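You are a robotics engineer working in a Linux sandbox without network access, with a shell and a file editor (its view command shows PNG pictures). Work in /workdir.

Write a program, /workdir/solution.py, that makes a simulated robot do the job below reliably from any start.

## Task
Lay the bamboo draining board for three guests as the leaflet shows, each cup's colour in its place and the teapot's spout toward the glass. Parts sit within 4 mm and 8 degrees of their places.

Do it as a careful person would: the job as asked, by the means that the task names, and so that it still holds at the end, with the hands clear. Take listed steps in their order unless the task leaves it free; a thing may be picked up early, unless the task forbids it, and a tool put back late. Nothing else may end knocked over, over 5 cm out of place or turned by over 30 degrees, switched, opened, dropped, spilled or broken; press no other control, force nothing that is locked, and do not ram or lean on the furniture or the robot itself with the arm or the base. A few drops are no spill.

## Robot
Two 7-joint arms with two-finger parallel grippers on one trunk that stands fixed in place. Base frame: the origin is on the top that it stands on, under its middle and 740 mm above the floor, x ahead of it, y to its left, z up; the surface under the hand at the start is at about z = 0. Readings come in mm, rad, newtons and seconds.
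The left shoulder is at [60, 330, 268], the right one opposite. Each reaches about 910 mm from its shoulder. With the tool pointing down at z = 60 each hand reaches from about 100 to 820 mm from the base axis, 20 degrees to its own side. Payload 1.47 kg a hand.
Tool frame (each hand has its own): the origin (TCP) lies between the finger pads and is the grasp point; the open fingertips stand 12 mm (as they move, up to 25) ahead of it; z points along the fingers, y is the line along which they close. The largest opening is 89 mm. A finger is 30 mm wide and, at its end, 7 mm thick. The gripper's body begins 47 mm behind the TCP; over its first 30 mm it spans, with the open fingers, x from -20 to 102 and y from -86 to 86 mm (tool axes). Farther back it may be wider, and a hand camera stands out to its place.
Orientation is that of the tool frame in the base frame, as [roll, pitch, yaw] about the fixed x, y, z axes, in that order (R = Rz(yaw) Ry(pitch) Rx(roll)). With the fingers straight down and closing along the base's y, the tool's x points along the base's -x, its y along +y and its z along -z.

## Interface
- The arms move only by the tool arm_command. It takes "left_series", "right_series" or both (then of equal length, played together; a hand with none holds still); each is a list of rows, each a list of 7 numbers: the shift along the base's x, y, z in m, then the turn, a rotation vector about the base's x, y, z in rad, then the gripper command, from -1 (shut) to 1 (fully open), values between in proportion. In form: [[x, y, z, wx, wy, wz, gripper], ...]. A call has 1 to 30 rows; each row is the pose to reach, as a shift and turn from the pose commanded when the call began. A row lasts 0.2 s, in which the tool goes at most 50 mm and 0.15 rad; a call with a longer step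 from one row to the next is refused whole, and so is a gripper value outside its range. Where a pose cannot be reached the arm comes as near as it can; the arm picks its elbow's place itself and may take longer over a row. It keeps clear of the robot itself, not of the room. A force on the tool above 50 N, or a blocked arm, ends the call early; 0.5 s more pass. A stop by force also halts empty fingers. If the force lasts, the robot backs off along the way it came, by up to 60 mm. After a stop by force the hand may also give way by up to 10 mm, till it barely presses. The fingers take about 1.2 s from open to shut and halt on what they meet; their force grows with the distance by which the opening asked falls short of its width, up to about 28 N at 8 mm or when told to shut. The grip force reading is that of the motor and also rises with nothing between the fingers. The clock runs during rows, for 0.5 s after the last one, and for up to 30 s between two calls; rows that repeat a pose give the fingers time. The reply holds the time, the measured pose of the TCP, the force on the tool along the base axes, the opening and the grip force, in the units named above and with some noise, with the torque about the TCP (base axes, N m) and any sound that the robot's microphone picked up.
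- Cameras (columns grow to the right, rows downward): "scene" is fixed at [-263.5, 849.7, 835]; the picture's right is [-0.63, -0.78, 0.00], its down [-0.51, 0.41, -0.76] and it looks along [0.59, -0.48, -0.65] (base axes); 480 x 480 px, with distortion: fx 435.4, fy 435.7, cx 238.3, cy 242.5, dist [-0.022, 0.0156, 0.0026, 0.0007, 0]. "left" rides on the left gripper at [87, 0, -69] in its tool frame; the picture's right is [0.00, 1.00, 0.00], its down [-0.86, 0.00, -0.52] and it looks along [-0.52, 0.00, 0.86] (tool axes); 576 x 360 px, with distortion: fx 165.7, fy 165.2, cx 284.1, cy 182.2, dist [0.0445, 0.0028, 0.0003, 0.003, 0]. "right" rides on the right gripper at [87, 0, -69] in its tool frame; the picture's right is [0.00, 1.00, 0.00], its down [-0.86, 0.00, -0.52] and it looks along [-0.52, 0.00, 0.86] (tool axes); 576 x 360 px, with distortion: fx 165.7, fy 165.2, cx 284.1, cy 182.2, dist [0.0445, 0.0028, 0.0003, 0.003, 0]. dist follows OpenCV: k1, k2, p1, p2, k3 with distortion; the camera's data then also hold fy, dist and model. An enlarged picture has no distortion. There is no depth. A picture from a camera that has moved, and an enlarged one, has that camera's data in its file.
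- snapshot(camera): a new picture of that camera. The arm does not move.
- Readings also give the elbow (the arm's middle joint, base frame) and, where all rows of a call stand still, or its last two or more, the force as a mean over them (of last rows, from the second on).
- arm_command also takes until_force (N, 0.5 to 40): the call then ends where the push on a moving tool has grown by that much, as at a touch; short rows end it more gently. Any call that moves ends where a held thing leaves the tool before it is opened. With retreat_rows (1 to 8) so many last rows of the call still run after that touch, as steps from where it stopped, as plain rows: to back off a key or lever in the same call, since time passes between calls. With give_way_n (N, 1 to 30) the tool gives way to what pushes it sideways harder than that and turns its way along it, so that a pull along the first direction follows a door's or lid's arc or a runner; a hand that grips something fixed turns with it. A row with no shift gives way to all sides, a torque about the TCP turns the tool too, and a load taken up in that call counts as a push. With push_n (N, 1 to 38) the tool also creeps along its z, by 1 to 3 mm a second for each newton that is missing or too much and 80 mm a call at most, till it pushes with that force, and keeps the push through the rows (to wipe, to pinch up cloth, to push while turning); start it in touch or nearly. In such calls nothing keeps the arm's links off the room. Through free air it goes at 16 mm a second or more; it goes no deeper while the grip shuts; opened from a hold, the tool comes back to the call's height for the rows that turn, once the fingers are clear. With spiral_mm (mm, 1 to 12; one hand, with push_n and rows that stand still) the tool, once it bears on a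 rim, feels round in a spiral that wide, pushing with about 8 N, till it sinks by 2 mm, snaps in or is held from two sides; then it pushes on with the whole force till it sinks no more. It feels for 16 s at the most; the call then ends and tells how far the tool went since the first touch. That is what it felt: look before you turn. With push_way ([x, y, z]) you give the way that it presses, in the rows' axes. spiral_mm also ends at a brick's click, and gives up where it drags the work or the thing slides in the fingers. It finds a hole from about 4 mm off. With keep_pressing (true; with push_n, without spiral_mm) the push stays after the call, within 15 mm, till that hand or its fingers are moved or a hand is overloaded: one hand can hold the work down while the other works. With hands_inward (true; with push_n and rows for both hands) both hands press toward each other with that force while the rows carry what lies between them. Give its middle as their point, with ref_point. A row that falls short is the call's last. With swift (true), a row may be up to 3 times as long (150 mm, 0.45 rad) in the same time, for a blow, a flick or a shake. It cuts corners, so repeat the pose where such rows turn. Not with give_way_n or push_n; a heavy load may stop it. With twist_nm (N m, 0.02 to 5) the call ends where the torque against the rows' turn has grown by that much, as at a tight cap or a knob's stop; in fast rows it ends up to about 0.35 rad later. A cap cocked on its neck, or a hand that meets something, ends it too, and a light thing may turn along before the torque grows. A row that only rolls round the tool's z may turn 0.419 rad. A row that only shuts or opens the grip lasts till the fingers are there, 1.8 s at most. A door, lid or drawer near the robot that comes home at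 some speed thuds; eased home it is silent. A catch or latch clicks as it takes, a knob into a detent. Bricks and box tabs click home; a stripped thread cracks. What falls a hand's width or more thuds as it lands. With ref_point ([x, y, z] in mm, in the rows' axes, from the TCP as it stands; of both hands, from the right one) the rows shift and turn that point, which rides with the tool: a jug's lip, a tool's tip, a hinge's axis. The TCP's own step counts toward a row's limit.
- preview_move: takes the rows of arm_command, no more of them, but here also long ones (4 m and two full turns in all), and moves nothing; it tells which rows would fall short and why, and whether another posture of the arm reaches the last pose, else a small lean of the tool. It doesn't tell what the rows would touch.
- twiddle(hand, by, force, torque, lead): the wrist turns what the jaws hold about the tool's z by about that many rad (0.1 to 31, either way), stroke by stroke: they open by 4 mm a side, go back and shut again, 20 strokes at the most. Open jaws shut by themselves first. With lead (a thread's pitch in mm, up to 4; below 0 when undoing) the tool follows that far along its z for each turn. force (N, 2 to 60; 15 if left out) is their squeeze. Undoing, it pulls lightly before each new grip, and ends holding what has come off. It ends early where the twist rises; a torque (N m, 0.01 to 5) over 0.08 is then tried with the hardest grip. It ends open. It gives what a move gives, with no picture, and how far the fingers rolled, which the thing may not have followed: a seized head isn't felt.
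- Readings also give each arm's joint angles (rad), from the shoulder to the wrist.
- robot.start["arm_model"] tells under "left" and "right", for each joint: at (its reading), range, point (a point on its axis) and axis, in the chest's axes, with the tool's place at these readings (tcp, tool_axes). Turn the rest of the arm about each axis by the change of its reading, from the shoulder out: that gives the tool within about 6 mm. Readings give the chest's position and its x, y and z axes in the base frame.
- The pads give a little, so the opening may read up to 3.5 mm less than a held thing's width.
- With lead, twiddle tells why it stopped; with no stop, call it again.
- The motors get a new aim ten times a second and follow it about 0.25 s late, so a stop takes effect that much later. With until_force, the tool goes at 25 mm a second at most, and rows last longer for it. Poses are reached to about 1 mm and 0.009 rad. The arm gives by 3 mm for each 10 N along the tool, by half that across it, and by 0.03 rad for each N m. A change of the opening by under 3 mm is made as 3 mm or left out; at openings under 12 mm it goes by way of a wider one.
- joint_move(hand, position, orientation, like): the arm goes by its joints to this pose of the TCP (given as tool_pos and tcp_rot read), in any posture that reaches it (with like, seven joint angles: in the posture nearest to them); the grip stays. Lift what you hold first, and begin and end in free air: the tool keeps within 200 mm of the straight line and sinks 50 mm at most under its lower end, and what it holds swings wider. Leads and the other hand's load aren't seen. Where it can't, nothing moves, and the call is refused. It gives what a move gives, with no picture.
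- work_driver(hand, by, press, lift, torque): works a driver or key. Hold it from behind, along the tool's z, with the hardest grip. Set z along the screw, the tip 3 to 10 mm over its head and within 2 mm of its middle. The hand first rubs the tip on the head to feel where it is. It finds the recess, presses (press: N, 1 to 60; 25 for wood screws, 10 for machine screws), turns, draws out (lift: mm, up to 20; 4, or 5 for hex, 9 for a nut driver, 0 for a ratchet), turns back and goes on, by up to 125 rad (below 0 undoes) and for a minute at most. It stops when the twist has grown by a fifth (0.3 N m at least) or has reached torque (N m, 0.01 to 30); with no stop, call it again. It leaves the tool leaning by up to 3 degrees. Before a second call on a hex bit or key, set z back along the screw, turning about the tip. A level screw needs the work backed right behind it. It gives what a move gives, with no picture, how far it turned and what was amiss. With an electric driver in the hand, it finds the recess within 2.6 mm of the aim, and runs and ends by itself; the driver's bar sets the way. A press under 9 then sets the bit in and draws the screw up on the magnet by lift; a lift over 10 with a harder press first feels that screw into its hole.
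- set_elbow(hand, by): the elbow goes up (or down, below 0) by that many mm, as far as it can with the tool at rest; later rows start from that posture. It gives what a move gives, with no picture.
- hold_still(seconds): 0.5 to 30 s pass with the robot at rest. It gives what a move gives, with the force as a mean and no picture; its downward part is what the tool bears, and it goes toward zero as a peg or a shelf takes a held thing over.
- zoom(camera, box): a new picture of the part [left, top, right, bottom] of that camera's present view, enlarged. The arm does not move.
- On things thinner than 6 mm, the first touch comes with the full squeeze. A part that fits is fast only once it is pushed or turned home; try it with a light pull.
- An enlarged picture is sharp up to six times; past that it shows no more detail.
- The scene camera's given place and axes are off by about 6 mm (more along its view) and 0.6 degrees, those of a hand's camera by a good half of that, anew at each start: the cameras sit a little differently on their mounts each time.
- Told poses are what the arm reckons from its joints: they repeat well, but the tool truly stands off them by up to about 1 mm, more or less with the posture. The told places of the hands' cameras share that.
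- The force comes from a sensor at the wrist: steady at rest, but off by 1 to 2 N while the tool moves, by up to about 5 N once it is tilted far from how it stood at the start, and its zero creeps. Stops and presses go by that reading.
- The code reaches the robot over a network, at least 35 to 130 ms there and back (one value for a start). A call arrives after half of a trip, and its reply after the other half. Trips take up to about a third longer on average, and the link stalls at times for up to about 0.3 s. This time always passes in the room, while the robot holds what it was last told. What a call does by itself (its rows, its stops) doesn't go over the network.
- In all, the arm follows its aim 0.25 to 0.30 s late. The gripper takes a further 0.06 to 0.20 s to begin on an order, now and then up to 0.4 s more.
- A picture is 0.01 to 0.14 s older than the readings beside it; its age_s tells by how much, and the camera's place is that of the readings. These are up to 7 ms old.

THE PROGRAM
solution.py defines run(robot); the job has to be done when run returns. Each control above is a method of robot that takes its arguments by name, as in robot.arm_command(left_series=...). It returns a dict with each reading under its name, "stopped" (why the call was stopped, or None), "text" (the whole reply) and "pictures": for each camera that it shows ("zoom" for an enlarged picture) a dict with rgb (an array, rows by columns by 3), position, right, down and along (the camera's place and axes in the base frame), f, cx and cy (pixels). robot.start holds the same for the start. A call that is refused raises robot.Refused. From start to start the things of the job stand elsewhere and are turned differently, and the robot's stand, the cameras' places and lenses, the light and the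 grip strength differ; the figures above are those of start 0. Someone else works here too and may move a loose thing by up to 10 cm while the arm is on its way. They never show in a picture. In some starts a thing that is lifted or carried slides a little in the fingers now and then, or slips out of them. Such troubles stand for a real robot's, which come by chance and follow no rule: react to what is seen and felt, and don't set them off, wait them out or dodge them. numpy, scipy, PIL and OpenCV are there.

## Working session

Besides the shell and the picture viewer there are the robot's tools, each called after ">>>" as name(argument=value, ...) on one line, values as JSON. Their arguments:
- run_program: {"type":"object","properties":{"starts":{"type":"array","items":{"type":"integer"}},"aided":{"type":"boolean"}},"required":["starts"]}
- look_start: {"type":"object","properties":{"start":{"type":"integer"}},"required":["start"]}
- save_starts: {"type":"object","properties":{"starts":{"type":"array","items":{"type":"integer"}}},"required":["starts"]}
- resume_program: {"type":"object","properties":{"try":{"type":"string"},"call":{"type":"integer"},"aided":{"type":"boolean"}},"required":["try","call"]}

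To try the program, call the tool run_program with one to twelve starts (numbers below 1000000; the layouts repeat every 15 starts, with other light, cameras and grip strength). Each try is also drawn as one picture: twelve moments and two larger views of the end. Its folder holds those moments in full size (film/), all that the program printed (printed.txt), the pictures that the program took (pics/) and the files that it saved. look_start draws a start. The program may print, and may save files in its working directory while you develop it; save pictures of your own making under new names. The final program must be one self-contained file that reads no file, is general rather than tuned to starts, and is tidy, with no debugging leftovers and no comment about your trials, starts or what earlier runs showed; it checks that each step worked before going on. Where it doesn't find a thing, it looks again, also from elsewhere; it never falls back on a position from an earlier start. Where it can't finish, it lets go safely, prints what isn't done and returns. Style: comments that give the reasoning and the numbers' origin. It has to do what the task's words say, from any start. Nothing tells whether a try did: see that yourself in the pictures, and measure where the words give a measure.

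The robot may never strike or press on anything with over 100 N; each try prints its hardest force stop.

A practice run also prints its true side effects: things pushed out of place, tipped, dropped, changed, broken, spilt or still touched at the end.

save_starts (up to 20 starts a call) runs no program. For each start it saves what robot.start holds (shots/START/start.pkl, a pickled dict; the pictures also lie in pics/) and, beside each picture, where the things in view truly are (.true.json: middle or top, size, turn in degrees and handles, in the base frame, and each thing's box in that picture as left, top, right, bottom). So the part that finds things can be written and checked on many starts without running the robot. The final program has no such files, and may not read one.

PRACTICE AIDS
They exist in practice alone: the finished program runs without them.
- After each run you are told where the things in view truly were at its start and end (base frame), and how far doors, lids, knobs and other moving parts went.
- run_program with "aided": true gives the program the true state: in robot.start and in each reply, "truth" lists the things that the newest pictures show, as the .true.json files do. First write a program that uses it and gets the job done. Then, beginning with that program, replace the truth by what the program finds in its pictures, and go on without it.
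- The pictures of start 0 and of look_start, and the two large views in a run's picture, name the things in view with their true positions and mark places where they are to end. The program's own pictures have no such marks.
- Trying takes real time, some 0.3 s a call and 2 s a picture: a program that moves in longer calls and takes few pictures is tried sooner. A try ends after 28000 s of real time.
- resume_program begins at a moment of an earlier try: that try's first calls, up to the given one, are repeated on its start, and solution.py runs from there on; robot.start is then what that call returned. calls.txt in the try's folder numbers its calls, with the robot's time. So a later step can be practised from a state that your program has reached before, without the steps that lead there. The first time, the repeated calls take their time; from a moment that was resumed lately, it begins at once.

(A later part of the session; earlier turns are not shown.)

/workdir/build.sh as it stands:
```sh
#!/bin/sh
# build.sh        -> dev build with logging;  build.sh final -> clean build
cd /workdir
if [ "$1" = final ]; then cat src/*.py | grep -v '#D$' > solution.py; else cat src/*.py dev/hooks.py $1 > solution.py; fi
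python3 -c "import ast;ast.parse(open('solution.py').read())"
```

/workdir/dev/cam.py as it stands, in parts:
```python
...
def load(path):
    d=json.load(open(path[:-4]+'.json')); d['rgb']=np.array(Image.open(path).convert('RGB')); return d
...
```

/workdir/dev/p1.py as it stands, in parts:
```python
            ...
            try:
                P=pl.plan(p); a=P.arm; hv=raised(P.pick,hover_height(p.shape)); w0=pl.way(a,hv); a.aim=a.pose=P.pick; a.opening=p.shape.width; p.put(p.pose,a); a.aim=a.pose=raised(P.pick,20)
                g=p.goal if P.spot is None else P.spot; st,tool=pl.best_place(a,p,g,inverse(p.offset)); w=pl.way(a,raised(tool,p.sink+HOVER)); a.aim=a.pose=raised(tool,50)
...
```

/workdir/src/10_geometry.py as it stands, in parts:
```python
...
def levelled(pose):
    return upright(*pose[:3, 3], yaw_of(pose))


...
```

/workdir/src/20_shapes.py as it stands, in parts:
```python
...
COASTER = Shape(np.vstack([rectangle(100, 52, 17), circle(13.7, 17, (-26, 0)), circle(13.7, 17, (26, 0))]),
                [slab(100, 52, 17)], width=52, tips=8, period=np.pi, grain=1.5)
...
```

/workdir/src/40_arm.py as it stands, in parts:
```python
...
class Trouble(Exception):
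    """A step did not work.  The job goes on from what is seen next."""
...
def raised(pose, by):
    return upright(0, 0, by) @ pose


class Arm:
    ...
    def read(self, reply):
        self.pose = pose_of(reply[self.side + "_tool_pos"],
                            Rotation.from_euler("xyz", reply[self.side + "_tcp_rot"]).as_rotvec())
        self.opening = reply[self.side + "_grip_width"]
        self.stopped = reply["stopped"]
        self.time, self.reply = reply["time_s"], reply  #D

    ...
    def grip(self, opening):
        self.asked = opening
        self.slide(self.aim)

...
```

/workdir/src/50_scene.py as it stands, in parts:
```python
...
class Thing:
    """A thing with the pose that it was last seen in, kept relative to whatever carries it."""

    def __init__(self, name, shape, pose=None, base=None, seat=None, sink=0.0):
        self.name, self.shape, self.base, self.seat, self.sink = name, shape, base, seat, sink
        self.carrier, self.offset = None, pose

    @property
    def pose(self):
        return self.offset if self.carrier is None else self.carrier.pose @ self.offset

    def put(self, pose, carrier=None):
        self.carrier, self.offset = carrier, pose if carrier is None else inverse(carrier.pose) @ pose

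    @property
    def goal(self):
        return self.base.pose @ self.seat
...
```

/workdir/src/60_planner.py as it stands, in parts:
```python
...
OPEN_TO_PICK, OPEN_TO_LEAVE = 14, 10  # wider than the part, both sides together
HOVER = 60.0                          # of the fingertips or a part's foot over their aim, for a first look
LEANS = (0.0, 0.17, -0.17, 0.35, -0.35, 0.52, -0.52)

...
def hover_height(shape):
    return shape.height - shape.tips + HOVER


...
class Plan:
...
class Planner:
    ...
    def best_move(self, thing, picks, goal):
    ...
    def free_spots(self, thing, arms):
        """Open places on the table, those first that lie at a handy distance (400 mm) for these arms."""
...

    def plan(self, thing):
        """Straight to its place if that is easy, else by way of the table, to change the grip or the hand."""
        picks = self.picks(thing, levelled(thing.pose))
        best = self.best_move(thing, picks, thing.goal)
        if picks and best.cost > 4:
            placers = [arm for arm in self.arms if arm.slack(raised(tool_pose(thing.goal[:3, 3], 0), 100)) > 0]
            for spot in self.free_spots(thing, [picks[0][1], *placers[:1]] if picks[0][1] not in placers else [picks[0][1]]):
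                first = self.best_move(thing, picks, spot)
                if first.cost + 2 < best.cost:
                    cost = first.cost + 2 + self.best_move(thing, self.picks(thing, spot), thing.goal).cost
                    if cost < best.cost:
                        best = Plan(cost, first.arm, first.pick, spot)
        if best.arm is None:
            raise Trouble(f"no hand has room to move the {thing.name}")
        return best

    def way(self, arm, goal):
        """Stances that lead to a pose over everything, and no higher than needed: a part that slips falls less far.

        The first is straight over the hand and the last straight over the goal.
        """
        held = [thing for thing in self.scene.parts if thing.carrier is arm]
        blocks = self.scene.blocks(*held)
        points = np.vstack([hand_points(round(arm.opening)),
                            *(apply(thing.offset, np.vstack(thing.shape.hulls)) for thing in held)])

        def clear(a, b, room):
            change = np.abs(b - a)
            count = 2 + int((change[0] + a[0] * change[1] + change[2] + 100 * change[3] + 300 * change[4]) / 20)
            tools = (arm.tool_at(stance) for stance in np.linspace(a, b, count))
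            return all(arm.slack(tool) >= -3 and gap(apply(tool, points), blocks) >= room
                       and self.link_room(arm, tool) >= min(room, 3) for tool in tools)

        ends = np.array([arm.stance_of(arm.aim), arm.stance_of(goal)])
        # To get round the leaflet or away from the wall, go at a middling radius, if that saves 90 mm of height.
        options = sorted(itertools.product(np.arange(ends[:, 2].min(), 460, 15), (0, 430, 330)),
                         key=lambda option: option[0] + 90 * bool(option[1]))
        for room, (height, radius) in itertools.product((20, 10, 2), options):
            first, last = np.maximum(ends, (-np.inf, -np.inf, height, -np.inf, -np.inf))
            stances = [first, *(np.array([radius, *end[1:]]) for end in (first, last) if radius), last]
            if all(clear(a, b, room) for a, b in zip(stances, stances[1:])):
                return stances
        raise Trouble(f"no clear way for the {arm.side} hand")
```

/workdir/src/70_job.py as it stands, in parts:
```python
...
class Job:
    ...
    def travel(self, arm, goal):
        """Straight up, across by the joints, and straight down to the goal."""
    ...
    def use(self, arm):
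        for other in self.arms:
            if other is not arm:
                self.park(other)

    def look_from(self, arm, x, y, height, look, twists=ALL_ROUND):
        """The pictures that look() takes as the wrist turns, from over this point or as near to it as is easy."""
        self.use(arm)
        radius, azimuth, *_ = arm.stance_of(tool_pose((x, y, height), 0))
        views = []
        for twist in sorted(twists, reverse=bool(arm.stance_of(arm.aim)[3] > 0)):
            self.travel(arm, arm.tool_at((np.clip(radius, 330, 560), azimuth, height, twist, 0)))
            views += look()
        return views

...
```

```bash
cd /workdir && python3 - <<'E'
p='src/60_planner.py'; s=open(p).read()
old=s[s.index("    def plan(self, thing):"):s.index("    def way(self")]
new='''    def plan_for(self, thing):
        """Straight to its place if that is easy, else by way of the table, to change the grip or the hand."""
        picks = self.picks(thing, levelled(thing.pose))
        best = self.best_move(thing, picks, thing.goal)
        if picks and best.cost > 4:
            for spot in self.free_spots(thing, [picks[0][1]]) + self.free_spots(thing, self.arms):
                first = self.best_move(thing, picks, spot)
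                if first.cost + RELAY < best.cost:
                    cost = first.cost + RELAY + self.best_move(thing, self.picks(thing, spot), thing.goal).cost
                    if cost < best.cost:
                        best = Plan(cost, first.arm, first.pick, spot)
        return best

    def plan(self, thing):
        """The coasters are all alike, so the loose one that is easiest to move takes this one's part."""
        twins = [part for part in self.scene.parts if part is thing or (
            part.shape is thing.shape is COASTER and part.offset is not None and not part.is_home)]
        plans = []
        for twin in twins:
            thing.swap(twin)
            plans.append((self.plan_for(thing), twin))
            thing.swap(twin)
        best, twin = min(plans, key=lambda pair: pair[0].cost)
        if best.arm is None:
            raise Trouble(f"no hand has room to move the {thing.name}")
        thing.swap(twin)
        return best

'''
s=s.replace(old,new)
s=s.replace("LEANS = (0.0,","RELAY = 2.5                           # the cost of setting a part down on its way\nLEANS = (0.0,")
open(p,'w').write(s)
p='src/50_scene.py'; s=open(p).read()
s=s.replace('''    @property
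    def goal(self):''','''    def swap(self, other):
        self.carrier, self.offset, other.carrier, other.offset = other.carrier, other.offset, self.carrier, self.offset

    @property
    def goal(self):''')
open(p,'w').write(s)
p='src/70_job.py'; s=open(p).read()
s=s.replace('''        self.use(arm)
        try:
            self.travel(arm, raised(plan.pick, hover_height(shape)))''','''        self.use(arm)
        if arm.opening > shape.width + OPEN_TO_PICK + 3:
            arm.grip(shape.width + OPEN_TO_PICK)
        try:
            self.travel(arm, raised(plan.pick, hover_height(shape)))''')
open(p,'w').write(s)
p='dev/p1.py'; s=open(p).read()
s=s.replace("hv=raised(P.pick,hover_height(p.shape));","hv=raised(P.pick,hover_height(p.shape)); a.opening=min(a.opening,p.shape.width+14);")
open(p,'w').write(s)
E
python3 dev/p1.py 0 3 10 14; ./build.sh; python3 - <<'E'
import json,glob
j=json.load(open(glob.glob('/workdir/shots/9/pics/*.true.json')[0])); print(j if isinstance(j,dict) else j[:3])
E
```

```text
0 21s jar:l0.2 res:l0.0 gla:r0.0 tea:l0.2 sie:l0.0 lid:l0.0v coa:l3.6->[230.0, -54.0] coa:r1.1L-0.17 coa:l2.3L0.35h140 coa:l0.7h140 aro:r1.9L-0.17h140 aro:r0.0v aro:r0.0 tas:r0.5h140 tas:r0.0 tas:r0.0
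3 5s jar:l0.0 res:l1.0L0.17 gla:l1.6L0.17h140 tea:l0.2 sie:r0.0 lid:l0.0 coa:l2.6L0.35 coa:l0.1 FAIL(no hand has room to move the blue cups' coaster) aro:r0.1 aro:r0.1h140 aro:l0.0 tas:r0.0h140 tas:r0.0h140 tas:r0.0
10 6s jar:r0.0 res:l0.0 gla:l2.1L-0.35 tea:l0.2 sie:r0.0 lid:l0.0 coa:l0.0 coa:l0.1 FAIL(no clear way for the right hand) aro:l0.0 aro:r0.0h140 aro:r0.0h140 tas:l0.2h230 tas:r0.0 tas:l0.0
14 6s jar:l0.0 res:l0.0 gla:l1.1L0.17h230 tea:l0.2v sie:l0.1 lid:l0.0 coa:r0.0 coa:l0.1h140 coa:l3.5L-0.52h140 aro:r0.0v aro:r0.0h140 aro:r0.0 tas:r0.0h200 tas:r0.0 tas:r0.0
{'time_s': 0.0, 'things': [{'name': 'bamboo draining board', 'centre': [320.0, 160.0, 18.0], 'size': [360.0, 220.0, 35.0], 'yaw': -90.0, 'tilt': 0, 'foot_top_z': [0.0, 35.0], 'box': [153, 172, 298, 277]}, {'name': 'oblong coaster', 'centre': [154.0, 467.0, 9.0], 'size': [100.0, 52.0, 17.0], 'yaw': -94.0, 'tilt': 0, 'foot_top_z': [0.0, 17.0], 'box': [87, 243, 125, 270]}, {'name': 'green aroma cup', 'centre': [105.0, -13.0, 25.0], 'size': [33.0, 33.0, 50.0], 'yaw': 22.0, 'tilt': 0, 'foot_top_z': [0.0, 50.0], 'box': [265, 308, 278, 321]}, {'name': 'green tasting cup', 'centre': [162.0, -116.0, 16.0], 'size': [49.0, 49.0, 31.0], 'yaw': -67.0, 'tilt': 0, 'foot_top_z': [0.0, 31.0], 'box': [304, 293, 322, 311]}, {'name': 'oblong coaster', 'centre': [262.0, 581.0, 9.0], 'size': [100.0, 52.0, 17.0], 'yaw': -89.0, 'tilt': 0, 'foot_top_z': [0.0, 17.0], 'box': [58, 199, 98, 225]}, {'name': 'white aroma cup', 'centre': [268.0, -59.0, 25.0], 'size': [33.0, 33.0, 50.0], 'yaw': -18.0, 'tilt': 0, 'foot_top_z': [0.0, 50.0], 'box': [294, 252, 308, 266]}, {'name': 'white tasting cup', 'centre': [378.0, -132.0, 16.0], 'size': [49.0, 49.0, 31.0], 'yaw': 13.0, 'tilt': 0, 'foot_top_z': [0.0, 31.0], 'box': [325, 218, 343, 235]},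 {'name': 'oblong coaster', 'centre': [354.0, 463.0, 9.0], 'size': [100.0, 52.0, 17.0], 'yaw': -100.0, 'tilt': 0, 'foot_top_z': [0.0, 17.0], 'box': [106, 175, 146, 206]}, {'name': 'blue aroma cup', 'centre': [231.0, -251.0, 25.0], 'size': [33.0, 33.0, 50.0], 'yaw': -144.0, 'tilt': 0, 'foot_top_z': [0.0, 50.0], 'box': [360, 281, 376, 295]}, {'name': 'blue tasting cup', 'centre': [367.0, -374.0, 16.0], 'size': [49.0, 49.0, 31.0], 'yaw': 110.0, 'tilt': 0, 'foot_top_z': [0.0, 31.0], 'box': [410, 241, 429, 258]}, {'name': 'stone pot rest', 'centre': [253.0, 398.0, 9.0], 'size': [58.0, 58.0, 18.0], 'yaw': -180.0, 'tilt': 0, 'foot_top_z': [0.0, 18.0], 'box': [127, 218, 149, 239]}, {'name': 'small clay teapot', 'centre': [506.0, 581.0, 25.0], 'size': [111.0, 58.0, 50.0], 'yaw': -87.0, 'tilt': 0, 'foot_top_z': [0.0, 50.0], 'box': [82, 120, 117, 142]}, {'name': 'small clay lid', 'centre': [524.0, 410.0, 15.0], 'size': [42.0, 42.0, 29.0], 'yaw': 95.0, 'tilt': 0, 'foot_top_z': [0.0, 29.0], 'box': [153, 133, 167, 147]}, {'name': 'glass sharing cup', 'centre': [530.0, -144.0, 33.0], 'size': [58.0, 58.0, 66.0], 'yaw': -176.0, 'tilt': 0, 'foot_top_z': [0.0, 66.0], 'box': [337, 168, 361, 187]}, {'name': 'steel leaf sieve', 'centre': [283.0, -155.0, 13.0], 'size': [59.0, 59.0, 26.0], 'yaw': 87.0, 'tilt': 0, 'foot_top_z': [0.0, 26.0], 'box': [324, 251, 346, 273]}, {'name': 'black leaf jar', 'centre': [491.0, 116.0, 37.0], 'size': [52.0, 52.0, 73.0], 'yaw': 99.0, 'tilt': 0, 'foot_top_z': [0.0, 73.0], 'box': [246, 158, 264, 181]}]}
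```

>>> run_program(starts=[26], aided=true)

```text
start 26: the program ran to its end; ended at 734 s after 740 calls; force stops 0; side effects: tea cup1 is still touched; picture: runs/012_start26/film.png
truly, at the start (base frame, mm): bamboo draining board middle [306.0, 141.0, 18.0], turned -93.0 degrees; oblong coaster middle [211.0, 410.0, 9.0], turned -98.0 degrees; green tasting cup middle [494.0, 74.0, 16.0], turned 106.0 degrees; oblong coaster middle [347.0, 420.0, 9.0], turned 91.0 degrees; white aroma cup middle [142.0, -171.0, 25.0], turned -18.0 degrees; white tasting cup middle [542.0, -286.0, 16.0], turned 33.0 degrees; oblong coaster middle [512.0, 538.0, 9.0], turned 109.0 degrees; blue aroma cup middle [298.0, -145.0, 25.0], turned 179.0 degrees; blue tasting cup middle [621.0, -174.0, 16.0], turned 9.0 degrees; stone pot rest middle [384.0, 524.0, 9.0], turned 14.0 degrees; small clay teapot middle [421.0, 693.0, 25.0], turned 146.0 degrees; small clay lid middle [465.0, 357.0, 15.0], turned -90.0 degrees; glass sharing cup middle [394.0, -183.0, 33.0], turned 58.0 degrees; steel leaf sieve middle [375.0, -316.0, 13.0], turned -139.0 degrees; black leaf jar middle [510.0, -104.0, 37.0], turned 81.0 degrees; leaflet middle [644.0, 160.0, 133.0], turned -90.0 degrees
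truly, at the end (base frame, mm): bamboo draining board middle [306.0, 141.0, 18.0], turned -93.0 degrees; oblong coaster middle [235.0, 31.0, 38.0], turned 87.0 degrees; green aroma cup middle [248.0, 282.0, 66.0], turned -120.0 degrees; green tasting cup middle [245.0, 229.0, 57.0], turned 27.0 degrees; oblong coaster middle [247.0, 256.0, 38.0], turned -93.0 degrees; white aroma cup middle [243.0, 170.0, 66.0], turned -6.0 degrees; white tasting cup middle [241.0, 118.0, 67.0], turned 105.0 degrees; oblong coaster middle [241.0, 143.0, 38.0], turned -93.0 degrees; blue aroma cup middle [236.0, 56.0, 66.0], turned 176.0 degrees; blue tasting cup middle [621.0, -174.0, 16.0], turned 9.0 degrees; stone pot rest middle [355.0, 138.0, 38.0], turned -49.0 degrees; small clay teapot middle [354.0, 140.0, 67.0], turned -93.0 degrees; small clay lid middle [353.0, 140.0, 100.0], turned -153.0 degrees; glass sharing cup middle [348.0, 20.0, 62.0], turned 70.0 degrees; steel leaf sieve middle [348.0, 21.0, 92.0], turned -81.0 degrees; black leaf jar middle [360.0, 256.0, 66.0], turned 78.0 degrees
things have moved round the leaf jar
things have moved round the leaf jar
the right arm finds no way
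the right arm finds no way
the green cups' coaster is not where it was
the left arm finds no way
the left arm finds no way
the board is not to be seen
the board is not to be seen
Not done: ['white tasting cup', 'blue tasting cup']
```

View /workdir/runs/012_start26/film.png

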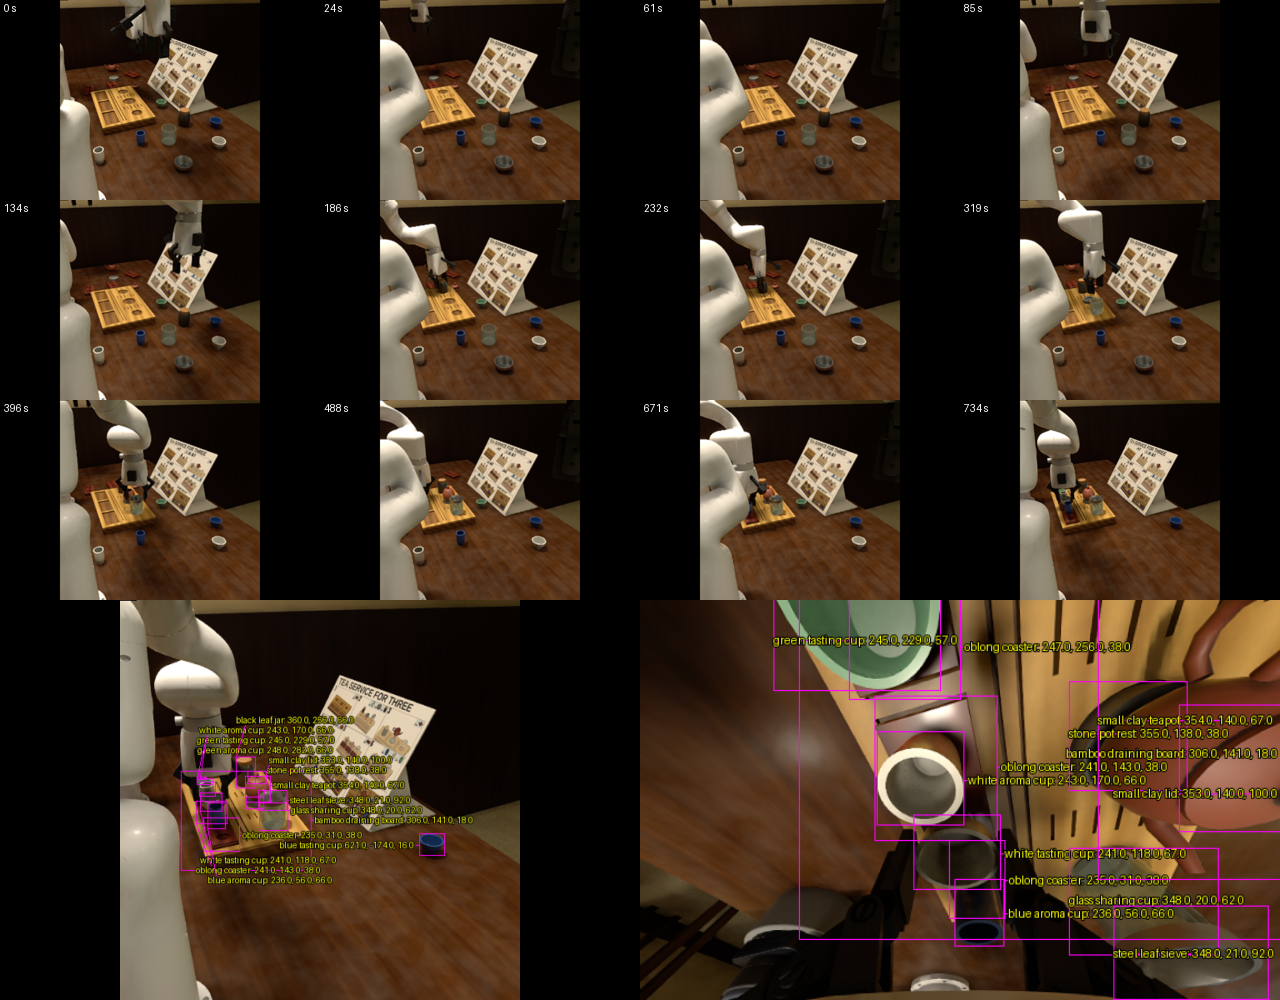

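```bash
cd /workdir; wc runs/012_start26/log.txt; grep -v travel runs/012_start26/log.txt | cut -c1-170 | head -120
```

```text
  427  6189 36174 runs/012_start26/log.txt
board [315.25, 147.3, -0.0] 0.52
mount [2.57, 4.62, -7.96] [-4.58, 0.63, 3.22] [305.55, 141.92, -0.0] -92.95 0.93
mount [-1.07, -0.07, 7.74] [2.57, 6.82, 5.78] [306.87, 140.83, 0.0] -93.19 0.96
   leaflet [548.11, 159.39, 0.0] 0.8
   find [('leaf jar', [509.0, -104.0, -0.0]), ('pot rest', [382.0, 525.0, 0.0]), ('glass', [394.0, -183.0, -0.0]), ('teapot', [418.0, 694.0, 0.0]), ('sieve', [375.0, -315
leaf jar plan 0.0 left [625.17, -0.77, 52.54, -0.02, 0.0] None t 60.8
   measure leaf jar moved [0.3, 1.15, 0.0] tilt 0.0 yaw 0.0 sup 0.9 seen 1.0
   measure leaf jar moved [0.15, 0.16, -0.38] tilt 0.0 yaw 0.0 sup 0.76 seen 1.0
   measure leaf jar moved [0.49, -0.13, -0.02] tilt 0.0 yaw 0.0 sup 0.43 seen 1.0
   measure leaf jar moved [-0.92, 1.04, -0.44] tilt 0.56 yaw 0.0 sup 0.47 seen 1.0
  gripped 48.9 offset [0.51, -0.41, 52.8]
   measure leaf jar moved [-5.76, 9.44, 0.93] tilt 13.06 yaw 1.41 sup 0.5 seen 0.78
   measure leaf jar moved [0.26, 10.75, 7.18] tilt 22.16 yaw 1.52 sup 0.54 seen 0.59
   measure leaf jar moved [1.79, 12.14, 4.03] tilt 9.47 yaw -0.13 sup 0.61 seen 0.5
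   measure board moved [-0.84, 1.0, 0.25] tilt 0.0 yaw 0.16 sup 0.9 seen 0.71
   measure board moved [0.14, 0.01, -0.0] tilt 0.0 yaw 0.01 sup 0.9 seen 0.7
   measure leaf jar moved [-0.03, -29.41, 2.24] tilt 21.49 yaw 0.42 sup 0.75 seen 0.71
   measure board moved [-0.1, -0.52, -0.38] tilt 0.0 yaw 0.06 sup 0.97 seen 0.4
  over [0.0, -0.07, 8.15] tool err [-0.19, 0.03, 0.14]
  down [0.07, 0.53, 5.95] stopped in row 4 (left hand): the force on the tool changed by as much as was asked; the commanded pose now lies on the row's line, as far along
   measure leaf jar moved [-1.57, -2.65, 0.76] tilt 2.82 yaw -0.03 sup 0.68 seen 0.69
   measure board moved [-0.06, 0.56, -0.07] tilt 0.0 yaw -0.03 sup 0.96 seen 0.39
  over [0.28, -0.53, 8.33] tool err [-0.43, -0.18, 0.34]
  down [0.08, -0.54, 6.93] stopped in row 3 (left hand): the force on the tool changed by as much as was asked; the commanded pose now lies on the row's line, as far alon
   measure leaf jar moved [1.87, 1.37, -0.34] tilt 2.07 yaw -0.03 sup 0.74 seen 0.7
   measure board moved [-0.15, -0.01, -0.29] tilt 0.0 yaw -0.02 sup 0.95 seen 0.36
  over [-0.74, -0.55, 7.64] tool err [-0.33, 0.73, -0.34]
  down [0.06, 0.61, 6.03] stopped in row 3 (left hand): the force on the tool changed by as much as was asked; the commanded pose now lies on the row's line, as far along
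   measure leaf jar moved [0.4, -0.72, 0.67] tilt 0.06 yaw 0.0 sup 0.7 seen 0.68
   measure board moved [0.09, -0.22, 0.13] tilt 0.0 yaw 0.03 sup 0.96 seen 0.37
  over [0.51, -1.12, 7.99] tool err [-1.05, -0.35, -0.02]
  down [-0.01, -0.07, 6.19] stopped in row 3 (left hand): the force on the tool changed by as much as was asked; the commanded pose now lies on the row's line, as far alo
   measure board moved [-0.39, 0.1, 0.32] tilt 0.0 yaw -0.03 sup 0.94 seen 0.52
   measure leaf jar moved [-17.39, 4.59, -11.6] tilt 11.24 yaw -0.27 sup 0.62 seen 1.0
  left [-3.72, -18.68, -0.01] home False
leaf jar plan 0.0 left [289.31, -0.24, 81.5, -0.08, 0.0] None t 187.3
   measure board moved [0.48, 0.13, 0.0] tilt 0.0 yaw -0.01 sup 0.91 seen 0.68
   measure leaf jar moved [20.24, -7.41, 2.64] tilt 7.28 yaw 0.33 sup 0.71 seen 1.0
TROUBLE things have moved round the leaf jar
leaf jar plan 0.0 left [310.73, -0.25, 84.14, -0.07, 0.0] None t 191.7
   measure board moved [0.63, -0.2, -0.0] tilt 0.0 yaw -0.06 sup 0.95 seen 0.63
   measure leaf jar moved [-11.94, 8.64, 1.44] tilt 7.81 yaw 0.66 sup 0.76 seen 1.0
TROUBLE things have moved round the leaf jar
leaf jar plan 0.0 left [297.09, -0.23, 85.58, -0.07, 0.0] None t 194.8
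   measure board moved [0.28, 0.39, 0.0] tilt 0.0 yaw -0.06 sup 0.92 seen 0.67
   measure leaf jar moved [2.51, -2.86, 0.29] tilt 4.73 yaw 0.23 sup 0.73 seen 1.0
   measure leaf jar moved [-4.36, 1.74, -2.31] tilt 8.29 yaw -0.23 sup 0.72 seen 1.0
   measure leaf jar moved [13.88, -6.24, 0.11] tilt 6.82 yaw -0.39 sup 0.6 seen 1.0
   measure leaf jar moved [0.0, -0.02, 0.09] tilt 6.87 yaw -0.0 sup 0.62 seen 1.0
  gripped 51.6 offset [14.95, 1.7, 53.05]
   measure leaf jar moved [0.32, 0.94, -0.32] tilt 5.85 yaw 0.01 sup 0.67 seen 0.79
   measure leaf jar moved [-0.43, -0.38, -0.56] tilt 5.99 yaw -0.02 sup 0.71 seen 0.79
   measure leaf jar moved [-2.01, 0.03, -0.31] tilt 0.66 yaw 0.0 sup 0.74 seen 0.8
   measure board moved [0.2, 0.22, 0.06] tilt 0.0 yaw 0.02 sup 0.94 seen 0.56
   measure board moved [0.13, 0.26, 0.0] tilt 0.0 yaw -0.03 sup 0.94 seen 0.66
   measure leaf jar moved [0.96, -0.45, -0.36] tilt 0.68 yaw -0.0 sup 0.67 seen 0.8
   measure board moved [-0.03, -0.17, -0.35] tilt 0.0 yaw 0.02 sup 0.96 seen 0.31
  over [0.44, 0.1, 7.95] tool err [-0.06, -0.15, -0.08]
  down [0.64, 0.47, -1.04] stopped in row 8 (left hand): the force on the tool changed by as much as was asked; the commanded pose now lies on the row's line, as far alon
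   measure board moved [-0.03, 0.33, 0.11] tilt 0.0 yaw -0.01 sup 0.96 seen 0.42
   measure leaf jar moved [-6.79, 5.21, 3.08] tilt 10.31 yaw 0.45 sup 0.73 seen 1.0
  left [-4.21, -6.58, 2.05] home False
leaf jar plan 0.0 left [301.1, -0.23, 83.38, -0.08, 0.0] None t 221.7
   measure board moved [0.32, -0.15, 0.0] tilt 0.0 yaw -0.11 sup 0.92 seen 0.66
   measure leaf jar moved [-0.32, 0.12, 0.11] tilt 9.37 yaw 0.03 sup 0.81 seen 1.0
   measure leaf jar moved [-0.53, -2.51, -0.22] tilt 9.77 yaw 0.33 sup 0.69 seen 1.0
   measure leaf jar moved [8.89, -4.39, -2.66] tilt 1.02 yaw 0.02 sup 0.6 seen 1.0
   measure leaf jar moved [-0.15, 1.12, 0.24] tilt 0.21 yaw 0.0 sup 0.62 seen 1.0
  gripped 51.3 offset [9.73, 1.76, 55.91]
   measure leaf jar moved [-7.82, 3.57, 2.37] tilt 11.17 yaw -0.52 sup 0.61 seen 0.69
   measure leaf jar moved [0.27, -0.17, -0.29] tilt 10.78 yaw 0.06 sup 0.66 seen 0.7
   measure leaf jar moved [5.36, -1.13, 3.15] tilt 3.05 yaw -0.01 sup 0.67 seen 0.65
   measure board moved [0.27, -0.43, 0.29] tilt 0.0 yaw 0.0 sup 0.96 seen 0.47
   measure board moved [-0.04, 0.04, 0.0] tilt 0.0 yaw -0.01 sup 0.96 seen 0.49
   measure leaf jar moved [0.13, 0.51, 0.08] tilt 0.77 yaw 0.0 sup 0.67 seen 0.66
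   measure board moved [-0.12, -0.04, -0.31] tilt 0.0 yaw 0.01 sup 0.95 seen 0.35
  over [0.04, -0.58, 8.59] tool err [-0.57, -0.21, 0.61]
  down [-0.41, 0.3, 5.79] stopped in row 5 (left hand): the force on the tool changed by as much as was asked; the commanded pose now lies on the row's line, as far along
   measure leaf jar moved [-1.08, 0.4, 0.07] tilt 1.91 yaw -0.01 sup 0.73 seen 0.65
   measure board moved [0.01, 0.06, 0.13] tilt 0.0 yaw 0.01 sup 0.95 seen 0.34
  over [-0.0, 0.25, 7.59] tool err [0.22, 0.18, -0.44]
  down [0.6, 0.18, 5.39] stopped in row 4 (left hand): the force on the tool changed by as much as was asked; the commanded pose now lies on the row's line, as far along 
   measure leaf jar moved [-1.18, 0.38, 0.1] tilt 1.07 yaw -0.01 sup 0.72 seen 0.65
   measure board moved [0.16, 0.04, 0.17] tilt 0.0 yaw -0.01 sup 0.96 seen 0.34
  over [-0.14, -0.56, 8.75] tool err [-0.41, 0.34, 0.78]
  down [0.02, 0.0, 5.34] stopped in row 4 (left hand): the force on the tool changed by as much as was asked; the commanded pose now lies on the row's line, as far along 
   measure leaf jar moved [-1.15, 0.71, -0.99] tilt 1.09 yaw -0.01 sup 0.73 seen 0.65
   measure board moved [-0.24, 0.07, -0.18] tilt 0.0 yaw -0.01 sup 0.96 seen 0.35
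  over [-0.88, -0.96, 8.29] tool err [-0.96, 0.65, 0.3]
  down [-0.11, -0.13, 4.89] stopped in row 4 (left hand): the force on the tool changed by as much as was asked; the commanded pose now lies on the row's line, as far alo
   measure board moved [0.01, -0.01, 0.04] tilt 0.0 yaw -0.03 sup 0.95 seen 0.45
   measure leaf jar moved [1.74, -0.23, -9.78] tilt 1.1 yaw 0.08 sup 0.81 seen 1.0
  left [-0.1, 1.23, 0.51] home True
pot rest plan 0.0 left [376.8, 0.54, 29.44, -0.02, 0.0] None t 260.8
   measure white cups' coaster moved [0.46, 0.55, -0.0] tilt 0.0 yaw -0.06 sup 0.84 seen 0.65
   measure blue cups' coaster moved [1.42, 1.24, -0.0] tilt 0.0 yaw -0.32 sup 0.75 seen 0.36
   measure pot rest moved [0.19, -0.29, 0.0] tilt 0.0 yaw 0.0 sup 0.92 seen 1.0
   measure pot rest moved [-0.02, 0.1, 0.08] tilt 0.0 yaw 0.0 sup 0.85 seen 1.0
   measure pot rest moved [0.11, -0.17, 0.11] tilt 0.0 yaw 0.0 sup 0.82 seen 1.0
   measure pot rest moved [-0.06, -0.02, -0.17] tilt 0.09 yaw -0.0 sup 0.84 seen 1.0
  gripped 57.5 offset [0.06, -0.14, 29.81]
   measure pot rest moved [0.21, 0.39, 0.25] tilt 0.24 yaw -0.0 sup 0.87 seen 0.82
   measure pot rest moved [0.25, 0.12, -0.12] tilt 0.29 yaw -0.0 sup 0.83 seen 0.82
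   measure pot rest moved [-1.21, 0.49, -0.24] tilt 0.23 yaw -0.0 sup 0.79 seen 0.83
   measure board moved [0.3, 0.3, 0.14] tilt 0.0 yaw -0.04 sup 0.95 seen 0.6
   measure board moved [0.01, -0.08, 0.0] tilt 0.0 yaw -0.01 sup 0.94 seen 0.62
   measure pot rest moved [0.17, -0.35, 0.39] tilt 0.16 yaw 0.0 sup 0.77 seen 0.83
   measure board moved [-0.24, -0.05, -0.14] tilt 0.0 yaw 0.01 sup 0.95 seen 0.37
  over [0.02, -0.13, 8.26] tool err [-0.19, -0.08, 0.26]
  down [0.23, 0.16, 0.46] stopped in row 6 (left hand): the force on the tool changed by as much as was asked; the commanded pose now lies on the row's line, as far along
   measure board moved [0.23, -0.22, -0.3] tilt 0.0 yaw -0.0 sup 0.96 seen 0.41
   measure pot rest moved [-0.26, 0.0, -0.22] tilt 0.14 yaw -0.0 sup 0.82 seen 1.0
  left [0.24, -0.1, 0.24] home True
glass plan 0.0 left [612.2, -0.99, 39.44, -0.05, 0.0] None t 286.9
   measure blue aroma cup moved [0.87, 0.59, -0.0] tilt 0.0 yaw 0.0 sup 0.95 seen 0.24
   measure glass moved [-0.38, 1.13, 0.0] tilt 0.0 yaw 0.0 sup 0.95 seen 1.0
   measure glass moved [0.29, -0.28, 0.29] tilt 0.0 yaw 0.0 sup 0.95 seen 1.0
   measure glass moved [0.15, -0.0, -0.26] tilt 0.0 yaw 0.0 sup 0.98 seen 0.67
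   measure glass moved [-0.03, -0.08, 0.0] tilt 0.06 yaw -0.0 sup 0.98 seen 0.67
  gripped 58.1 offset [-0.15, 0.12, 40.27]
```

```bash
cd /workdir && grep -v travel runs/012_start26/log.txt | tail -n +121 | grep -v "measure board" | sed 's/stopped in row.*/STOP/; s/measure //; s/, / /g' | cut -c1-110
```

```text
   glass moved [-0.33 -0.23 -0.16] tilt 0.05 yaw -0.0 sup 0.98 seen 0.35
   glass moved [-0.24 0.1 0.04] tilt 0.04 yaw -0.0 sup 0.97 seen 0.36
   glass moved [0.21 0.08 -0.07] tilt 0.28 yaw 0.0 sup 0.85 seen 0.35
   glass moved [-0.06 0.05 0.13] tilt 0.15 yaw -0.0 sup 0.89 seen 0.34
  over [0.0 -0.09 7.74] tool err [-0.09 0.11 -0.26]
  down [0.11 -0.19 -0.16] STOP
   glass moved [0.33 0.14 0.46] tilt 0.52 yaw -0.0 sup 0.85 seen 1.0
  left [-0.05 0.14 0.29] home True
teapot plan 0.21 left [510.31 0.79 36.44 1.75 0.0] None t 317.9
   teapot moved [0.49 0.29 -0.0] tilt 0.0 yaw 0.34 sup 0.72 seen 1.0
   teapot moved [0.18 -0.05 -0.42] tilt 0.0 yaw 0.28 sup 0.71 seen 1.0
   teapot moved [0.19 -0.12 -0.06] tilt 0.0 yaw -0.12 sup 0.81 seen 1.0
   teapot moved [-0.43 0.2 0.19] tilt 0.21 yaw -0.05 sup 0.82 seen 1.0
  gripped 58.1 offset [-0.23 0.23 36.57]
   teapot moved [-0.38 -0.16 0.05] tilt 0.14 yaw 0.14 sup 0.82 seen 1.0
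   teapot moved [0.24 0.26 -0.03] tilt 0.07 yaw -0.03 sup 0.77 seen 1.0
   teapot moved [-0.85 1.17 -0.1] tilt 0.26 yaw -0.39 sup 0.66 seen 1.0
   pot rest moved [0.14 0.62 -0.0] tilt 0.14 yaw 0.0 sup 0.89 seen 0.47
   teapot moved [0.52 0.25 0.07] tilt 0.25 yaw 0.1 sup 0.64 seen 1.0
   pot rest moved [0.18 -0.1 0.0] tilt 0.14 yaw -0.0 sup 0.84 seen 0.17
  over [-0.15 -0.22 7.8] tool err [-0.08 0.16 -0.21]
  down [0.05 -0.34 0.79] STOP
   teapot moved [-0.42 0.04 -0.22] tilt 0.51 yaw 0.49 sup 0.67 seen 1.0
  left [0.03 -0.76 0.58] home True
sieve plan 0.0 right [315.57 0.05 39.73 -0.05 0.0] None t 139.8
   sieve moved [-0.02 -0.7 0.0] tilt 0.0 yaw 0.0 sup 0.95 seen 1.0
   sieve moved [0.35 0.03 0.32] tilt 0.0 yaw 0.0 sup 0.96 seen 1.0
   sieve moved [-0.23 -0.1 0.08] tilt 0.0 yaw 0.0 sup 0.94 seen 1.0
   sieve moved [0.09 -0.03 0.02] tilt 0.07 yaw 0.0 sup 0.94 seen 0.97
  gripped 58.1 offset [-0.08 0.09 40.0]
   sieve moved [0.2 0.24 0.08] tilt 0.13 yaw -0.0 sup 0.89 seen 0.78
   sieve moved [-0.22 -0.14 -0.06] tilt 0.18 yaw 0.0 sup 0.89 seen 0.78
   sieve moved [-0.02 0.38 -0.35] tilt 0.35 yaw 0.0 sup 0.81 seen 0.78
   glass moved [0.31 -0.34 0.0] tilt 0.52 yaw 0.0 sup 0.78 seen 0.59
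   sieve moved [0.11 -0.28 -0.1] tilt 0.38 yaw 0.0 sup 0.82 seen 0.79
   glass moved [0.0 0.0 0.0] tilt 0.52 yaw 0.0 sup 0.0 seen 0.0
  over [0.25 -0.03 17.78] tool err [-0.09 -0.2 -0.22]
  down [-0.04 0.02 0.08] STOP
   sieve moved [-0.27 0.11 0.19] tilt 0.39 yaw 0.0 sup 0.94 seen 1.0
  left [-0.13 -0.26 0.27] home True
lid plan 0.01 left [404.37 0.07 43.39 0.45 0.0] None t 366.7
   blue cups' coaster moved [1.52 0.08 -0.0] tilt 0.0 yaw -0.0 sup 0.6 seen 0.79
   lid moved [0.47 -0.2 -0.0] tilt 0.0 yaw 0.0 sup 0.9 seen 1.0
   lid moved [-0.01 -0.12 -0.25] tilt 0.0 yaw 0.0 sup 0.91 seen 0.92
   lid moved [-0.35 -0.04 -0.02] tilt 0.0 yaw 0.0 sup 0.75 seen 0.64
   lid moved [0.02 0.02 -0.07] tilt 0.03 yaw 0.0 sup 0.74 seen 0.63
  gripped 14.0 offset [-0.33 0.59 43.87]
   lid moved [-0.85 1.17 0.56] tilt 1.28 yaw -0.0 sup 0.77 seen 0.64
   lid moved [0.06 -0.33 -0.3] tilt 0.9 yaw -0.0 sup 0.68 seen 0.65
   lid moved [-0.85 0.15 -1.43] tilt 2.77 yaw -0.07 sup 0.65 seen 0.66
   teapot moved [-0.83 -0.11 0.0] tilt 0.51 yaw -1.27 sup 0.64 seen 0.82
   lid moved [0.28 -0.51 0.69] tilt 0.37 yaw 0.0 sup 0.66 seen 0.66
   teapot moved [-0.89 0.44 0.0] tilt 0.51 yaw -1.08 sup 0.6 seen 0.38
  over [0.04 -0.16 8.28] tool err [-0.11 -0.04 0.28]
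  down [0.42 0.44 -1.72] STOP
   lid moved [-1.73 1.36 0.06] tilt 0.15 yaw -0.0 sup 0.66 seen 0.86
  left [-0.85 -1.35 -1.67] home True
green cups' coaster plan 1.99 right [738.54 1.37 32.75 0.06 -0.17] None t 404.4
TROUBLE the right arm finds no way
green cups' coaster plan 2.1 right [754.71 1.37 34.32 0.06 -0.35] None t 448.7
TROUBLE the right arm finds no way
green cups' coaster plan 2.27 left [305.47 0.36 32.75 1.23 0.17] None t 442.4
   green cups' coaster moved [0.31 -0.48 -0.0] tilt 0.0 yaw 0.07 sup 0.77 seen 0.87
   green cups' coaster moved [-2.9 12.11 -0.19] tilt 0.0 yaw 13.77 sup 0.04 seen 1.0
   find [("green cups' coaster" [319.0 495.0 -0.0])]
TROUBLE the green cups' coaster is not where it was
green cups' coaster plan 2.24 left [316.81 0.62 32.75 0.96 0.17] None t 465.2
   blue cups' coaster moved [0.42 1.56 -0.0] tilt 0.0 yaw -0.14 sup 0.66 seen 0.37
   green cups' coaster moved [-0.19 -0.02 -0.0] tilt 0.0 yaw 0.95 sup 0.77 seen 1.0
   green cups' coaster moved [0.63 -0.72 -1.19] tilt 0.0 yaw -0.08 sup 0.84 seen 1.0
   green cups' coaster moved [0.17 0.03 0.46] tilt 0.0 yaw 0.06 sup 0.79 seen 1.0
   green cups' coaster moved [0.01 -0.41 -0.12] tilt 0.17 yaw -0.01 sup 0.81 seen 1.0
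  gripped 52.1 offset [-12.05 -0.14 35.36]
   green cups' coaster moved [-0.16 -0.09 -0.06] tilt 0.07 yaw -0.02 sup 0.84 seen 0.82
   green cups' coaster moved [-0.14 0.2 -0.37] tilt 0.12 yaw -0.02 sup 0.79 seen 0.82
   green cups' coaster moved [-1.0 1.89 -0.34] tilt 0.18 yaw 0.1 sup 0.76 seen 0.82
   green cups' coaster moved [-0.19 -0.88 0.22] tilt 0.12 yaw -0.08 sup 0.72 seen 0.82
  over [0.02 0.54 8.03] tool err [0.4 -0.12 -0.0]
  down [-0.02 0.84 -0.75] STOP
   green cups' coaster moved [-0.19 -0.13 -0.2] tilt 0.24 yaw 0.03 sup 0.75 seen 1.0
  left [0.12 0.66 -0.95] home True
white cups' coaster plan 0.15 left [496.07 0.43 30.54 1.48 0.0] None t 494.3
   white cups' coaster moved [1.22 -0.02 -0.0] tilt 0.0 yaw 0.29 sup 0.79 seen 1.0
   white cups' coaster moved [-0.28 -0.29 -1.16] tilt 0.0 yaw -0.26 sup 0.69 seen 1.0
   white cups' coaster moved [0.06 0.18 0.33] tilt 0.0 yaw -0.03 sup 0.69 seen 1.0
   white cups' coaster moved [-0.14 0.01 0.02] tilt 0.68 yaw -0.13 sup 0.69 seen 0.89
  gripped 52.1 offset [0.4 -0.25 29.94]
   white cups' coaster moved [-0.3 -0.13 -0.08] tilt 0.27 yaw -0.21 sup 0.63 seen 0.82
   white cups' coaster moved [0.3 -0.09 -0.1] tilt 0.18 yaw -0.09 sup 0.65 seen 0.82
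   white cups' coaster moved [-1.36 2.8 -3.21] tilt 0.09 yaw -0.01 sup 0.77 seen 0.82
   white cups' coaster moved [0.49 -0.46 0.55] tilt 0.35 yaw 0.01 sup 0.76 seen 0.82
  over [0.31 0.66 7.85] tool err [0.74 -0.38 -0.15]
  down [0.76 0.95 -1.25] STOP
   white cups' coaster moved [-0.4 -0.42 0.88] tilt 0.7 yaw 0.01 sup 0.76 seen 1.0
  left [1.2 0.57 -0.37] home True
blue cups' coaster plan 2.74 left [181.73 0.58 34.32 0.85 0.35] None t 527.9
   blue cups' coaster moved [0.69 -0.75 -0.0] tilt 0.0 yaw -0.35 sup 0.87 seen 1.0
   blue cups' coaster moved [-0.2 -0.29 -0.3] tilt 0.0 yaw 0.32 sup 0.85 seen 1.0
   blue cups' coaster moved [-0.12 0.06 -0.06] tilt 0.0 yaw -0.03 sup 0.83 seen 1.0
   blue cups' coaster moved [0.1 -0.09 0.09] tilt 0.04 yaw -0.0 sup 0.8 seen 0.88
  gripped 52.1 offset [-4.82 -0.78 38.64]
   blue cups' coaster moved [0.05 0.21 0.18] tilt 0.05 yaw -0.06 sup 0.84 seen 0.81
   blue cups' coaster moved [0.1 -0.45 -0.56] tilt 0.28 yaw 0.33 sup 0.78 seen 0.82
   blue cups' coaster moved [-1.87 1.3 0.0] tilt 0.09 yaw -0.36 sup 0.77 seen 0.82
   blue cups' coaster moved [0.69 -0.01 -0.47] tilt 0.26 yaw -0.01 sup 0.8 seen 0.82
  over [-0.98 -0.19 8.43] tool err [-0.22 0.83 0.34]
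  down [-0.91 0.22 -0.77] STOP
   blue cups' coaster moved [0.04 -0.31 0.0] tilt 0.26 yaw -0.06 sup 0.78 seen 1.0
  left [-0.6 0.28 -0.77] home True
green aroma cup plan 0.07 right [352.61 1.41 50.82 -1.15 0.0] None t 456.2
   green aroma cup moved [0.08 -0.78 0.0] tilt 0.0 yaw 0.0 sup 0.98 seen 1.0
   green aroma cup moved [0.33 -0.02 0.01] tilt 0.0 yaw 0.0 sup 0.86 seen 1.0
   green aroma cup moved [-0.06 0.18 0.11] tilt 0.0 yaw 0.0 sup 0.81 seen 1.0
   green aroma cup moved [0.05 0.03 -0.04] tilt 0.04 yaw -0.0 sup 0.8 seen 0.96
  gripped 31.6 offset [0.19 0.16 51.18]
   green aroma cup moved [0.4 0.26 0.25] tilt 0.42 yaw 0.0 sup 0.77 seen 0.63
   green aroma cup moved [-0.03 -0.34 -0.19] tilt 0.32 yaw -0.0 sup 0.8 seen 0.63
   green aroma cup moved [-0.15 -0.01 0.05] tilt 0.42 yaw 0.0 sup 0.81 seen 0.63
   green cups' coaster moved [-0.57 -1.49 -0.0] tilt 0.24 yaw -0.45 sup 0.79 seen 0.55
   green aroma cup moved [0.04 0.25 -0.04] tilt 0.46 yaw 0.0 sup 0.82 seen 0.63
   green cups' coaster moved [-0.42 0.17 -0.0] tilt 0.24 yaw -0.3 sup 0.6 seen 0.24
  over [-0.07 0.19 7.55] tool err [-0.04 -0.03 0.55]
  down [-0.67 0.43 0.95] STOP
   green aroma cup moved [-0.0 -0.87 -0.26] tilt 0.1 yaw -0.0 sup 0.88 seen 1.0
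  left [0.2 0.48 0.69] home True
white aroma cup plan 0.0 left [507.57 -1.41 50.82 0.1 0.0] None t 568.2
TROUBLE the left arm finds no way
white aroma cup plan 0.0 left [507.57 -1.41 50.82 -0.16 0.0] None t 613.3
TROUBLE the left arm finds no way
white aroma cup plan 0.01 left [507.57 -1.41 50.82 0.36 0.0] None t 613.3
   white aroma cup moved [-0.6 0.52 0.0] tilt 0.0 yaw 0.0 sup 0.98 seen 1.0
   white aroma cup moved [0.27 -0.31 0.1] tilt 0.0 yaw 0.0 sup 0.89 seen 1.0
   white aroma cup moved [-0.13 -0.18 -0.05] tilt 0.0 yaw 0.0 sup 0.88 seen 1.0
   white aroma cup moved [0.11 -0.19 0.02] tilt 0.15 yaw 0.0 sup 0.87 seen 1.0
  gripped 31.6 offset [0.37 0.07 50.45]
   white aroma cup moved [-0.37 -0.64 0.15] tilt 0.3 yaw 0.0 sup 0.87 seen 0.64
   white aroma cup moved [0.41 -0.02 -0.27] tilt 0.28 yaw 0.0 sup 0.85 seen 0.64
   white aroma cup moved [-0.2 0.56 -0.09] tilt 0.54 yaw -0.0 sup 0.84 seen 0.67
   white cups' coaster moved [0.6 -0.02 0.0] tilt 0.7 yaw 0.16 sup 0.79 seen 0.9
   white aroma cup moved [0.1 -0.22 0.32] tilt 1.01 yaw -0.0 sup 0.81 seen 0.66
   white cups' coaster moved [-0.21 0.17 -0.0] tilt 0.0 yaw -0.12 sup 0.78 seen 0.64
  over [-0.22 0.35 7.14] tool err [0.44 0.31 0.14]
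  down [-0.11 0.06 0.74] STOP
   white aroma cup moved [-0.17 -0.26 -0.03] tilt 0.14 yaw -0.0 sup 0.92 seen 1.0
  left [0.16 -0.1 0.71] home True
blue aroma cup plan 0.0 left [530.93 -1.11 50.82 0.06 0.0] None t 641.9
   blue aroma cup moved [-0.55 0.73 -0.0] tilt 0.0 yaw 0.0 sup 0.96 seen 1.0
   blue aroma cup moved [0.36 0.17 -0.24] tilt 0.0 yaw 0.0 sup 0.91 seen 1.0
   blue aroma cup moved [-0.26 0.11 0.22] tilt 0.0 yaw 0.0 sup 0.87 seen 1.0
   blue aroma cup moved [0.03 -0.01 -0.01] tilt 0.05 yaw -0.0 sup 0.87 seen 1.0
  gripped 32.4 offset [0.06 -0.03 50.92]
   blue aroma cup moved [-0.38 -0.13 -0.12] tilt 0.2 yaw -0.0 sup 0.82 seen 0.7
   blue aroma cup moved [-0.29 -0.05 -0.24] tilt 0.23 yaw -0.0 sup 0.76 seen 0.7
   blue aroma cup moved [0.06 -0.04 0.08] tilt 0.6 yaw 0.0 sup 0.8 seen 0.7
   blue cups' coaster moved [-0.41 -0.66 -0.0] tilt 0.26 yaw -0.4 sup 0.8 seen 0.9
   blue aroma cup moved [-0.13 0.0 -0.3] tilt 0.21 yaw 0.0 sup 0.85 seen 0.7
   blue cups' coaster moved [0.03 -0.03 -0.0] tilt 0.26 yaw 0.15 sup 0.81 seen 0.63
  over [0.38 0.03 7.58] tool err [-0.04 -0.15 0.58]
  down [0.5 0.16 0.08] STOP
   blue aroma cup moved [0.44 -0.2 0.35] tilt 0.12 yaw 0.0 sup 0.88 seen 1.0
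  left [0.67 0.62 0.44] home True
green tasting cup plan 0.17 right [592.99 0.75 41.02 1.87 0.0] None t 607.7
   green tasting cup moved [0.8 -0.33 -0.0] tilt 0.0 yaw 0.0 sup 0.98 seen 1.0
   green tasting cup moved [0.32 -0.13 -0.12] tilt 0.0 yaw 0.0 sup 0.98 seen 1.0
   green tasting cup moved [-0.24 -0.28 -0.24] tilt 0.0 yaw 0.0 sup 0.97 seen 1.0
   green tasting cup moved [-0.05 0.08 0.06] tilt 0.1 yaw 0.0 sup 0.97 seen 0.94
  gripped 47.2 offset [-0.09 -0.52 41.25]
   green tasting cup moved [0.12 0.45 0.09] tilt 0.14 yaw 0.0 sup 0.96 seen 0.69
   green tasting cup moved [-0.11 -0.0 -0.28] tilt 0.13 yaw -0.0 sup 0.98 seen 0.7
   green tasting cup moved [0.56 0.35 0.86] tilt 0.23 yaw 0.0 sup 0.83 seen 0.7
   green cups' coaster moved [0.02 0.18 -0.0] tilt 0.24 yaw 0.57 sup 0.89 seen 0.58
   green tasting cup moved [-0.12 -0.1 -0.13] tilt 0.25 yaw 0.0 sup 0.83 seen 0.7
   green cups' coaster moved [-0.07 0.12 -0.0] tilt 0.24 yaw -0.08 sup 0.81 seen 0.32
  over [0.13 0.23 7.09] tool err [0.14 -0.07 0.09]
  down [0.15 0.55 1.39] STOP
   green tasting cup moved [-0.41 -0.41 -0.45] tilt 0.14 yaw -0.0 sup 0.86 seen 1.0
  left [0.58 0.16 0.95] home True
white tasting cup plan 0.0 right [483.97 0.09 41.02 -0.09 0.0] None t 711.7
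   white tasting cup moved [0.28 -0.53 -0.0] tilt 0.0 yaw 0.0 sup 0.97 seen 1.0
   white tasting cup moved [0.03 -0.11 -0.12] tilt 0.0 yaw 0.0 sup 0.96 seen 1.0
   white tasting cup moved [-0.19 -0.05 -0.13] tilt 0.0 yaw 0.0 sup 0.92 seen 1.0
   white tasting cup moved [0.12 -0.04 0.09] tilt 0.11 yaw 0.0 sup 0.92 seen 0.96
  gripped 48.3 offset [-0.22 0.1 41.25]
   white tasting cup moved [0.36 -0.19 0.19] tilt 0.26 yaw 0.0 sup 0.89 seen 0.72
   white tasting cup moved [0.17 0.26 0.29] tilt 0.3 yaw 0.0 sup 0.89 seen 0.72
   white tasting cup moved [-0.03 -0.55 -1.32] tilt 0.32 yaw 0.0 sup 0.88 seen 0.73
   white cups' coaster moved [0.46 -0.96 0.0] tilt 0.0 yaw 0.05 sup 0.89 seen 0.57
   white tasting cup moved [0.24 0.39 0.82] tilt 0.38 yaw -0.0 sup 0.87 seen 0.73
TROUBLE the board is not to be seen
```

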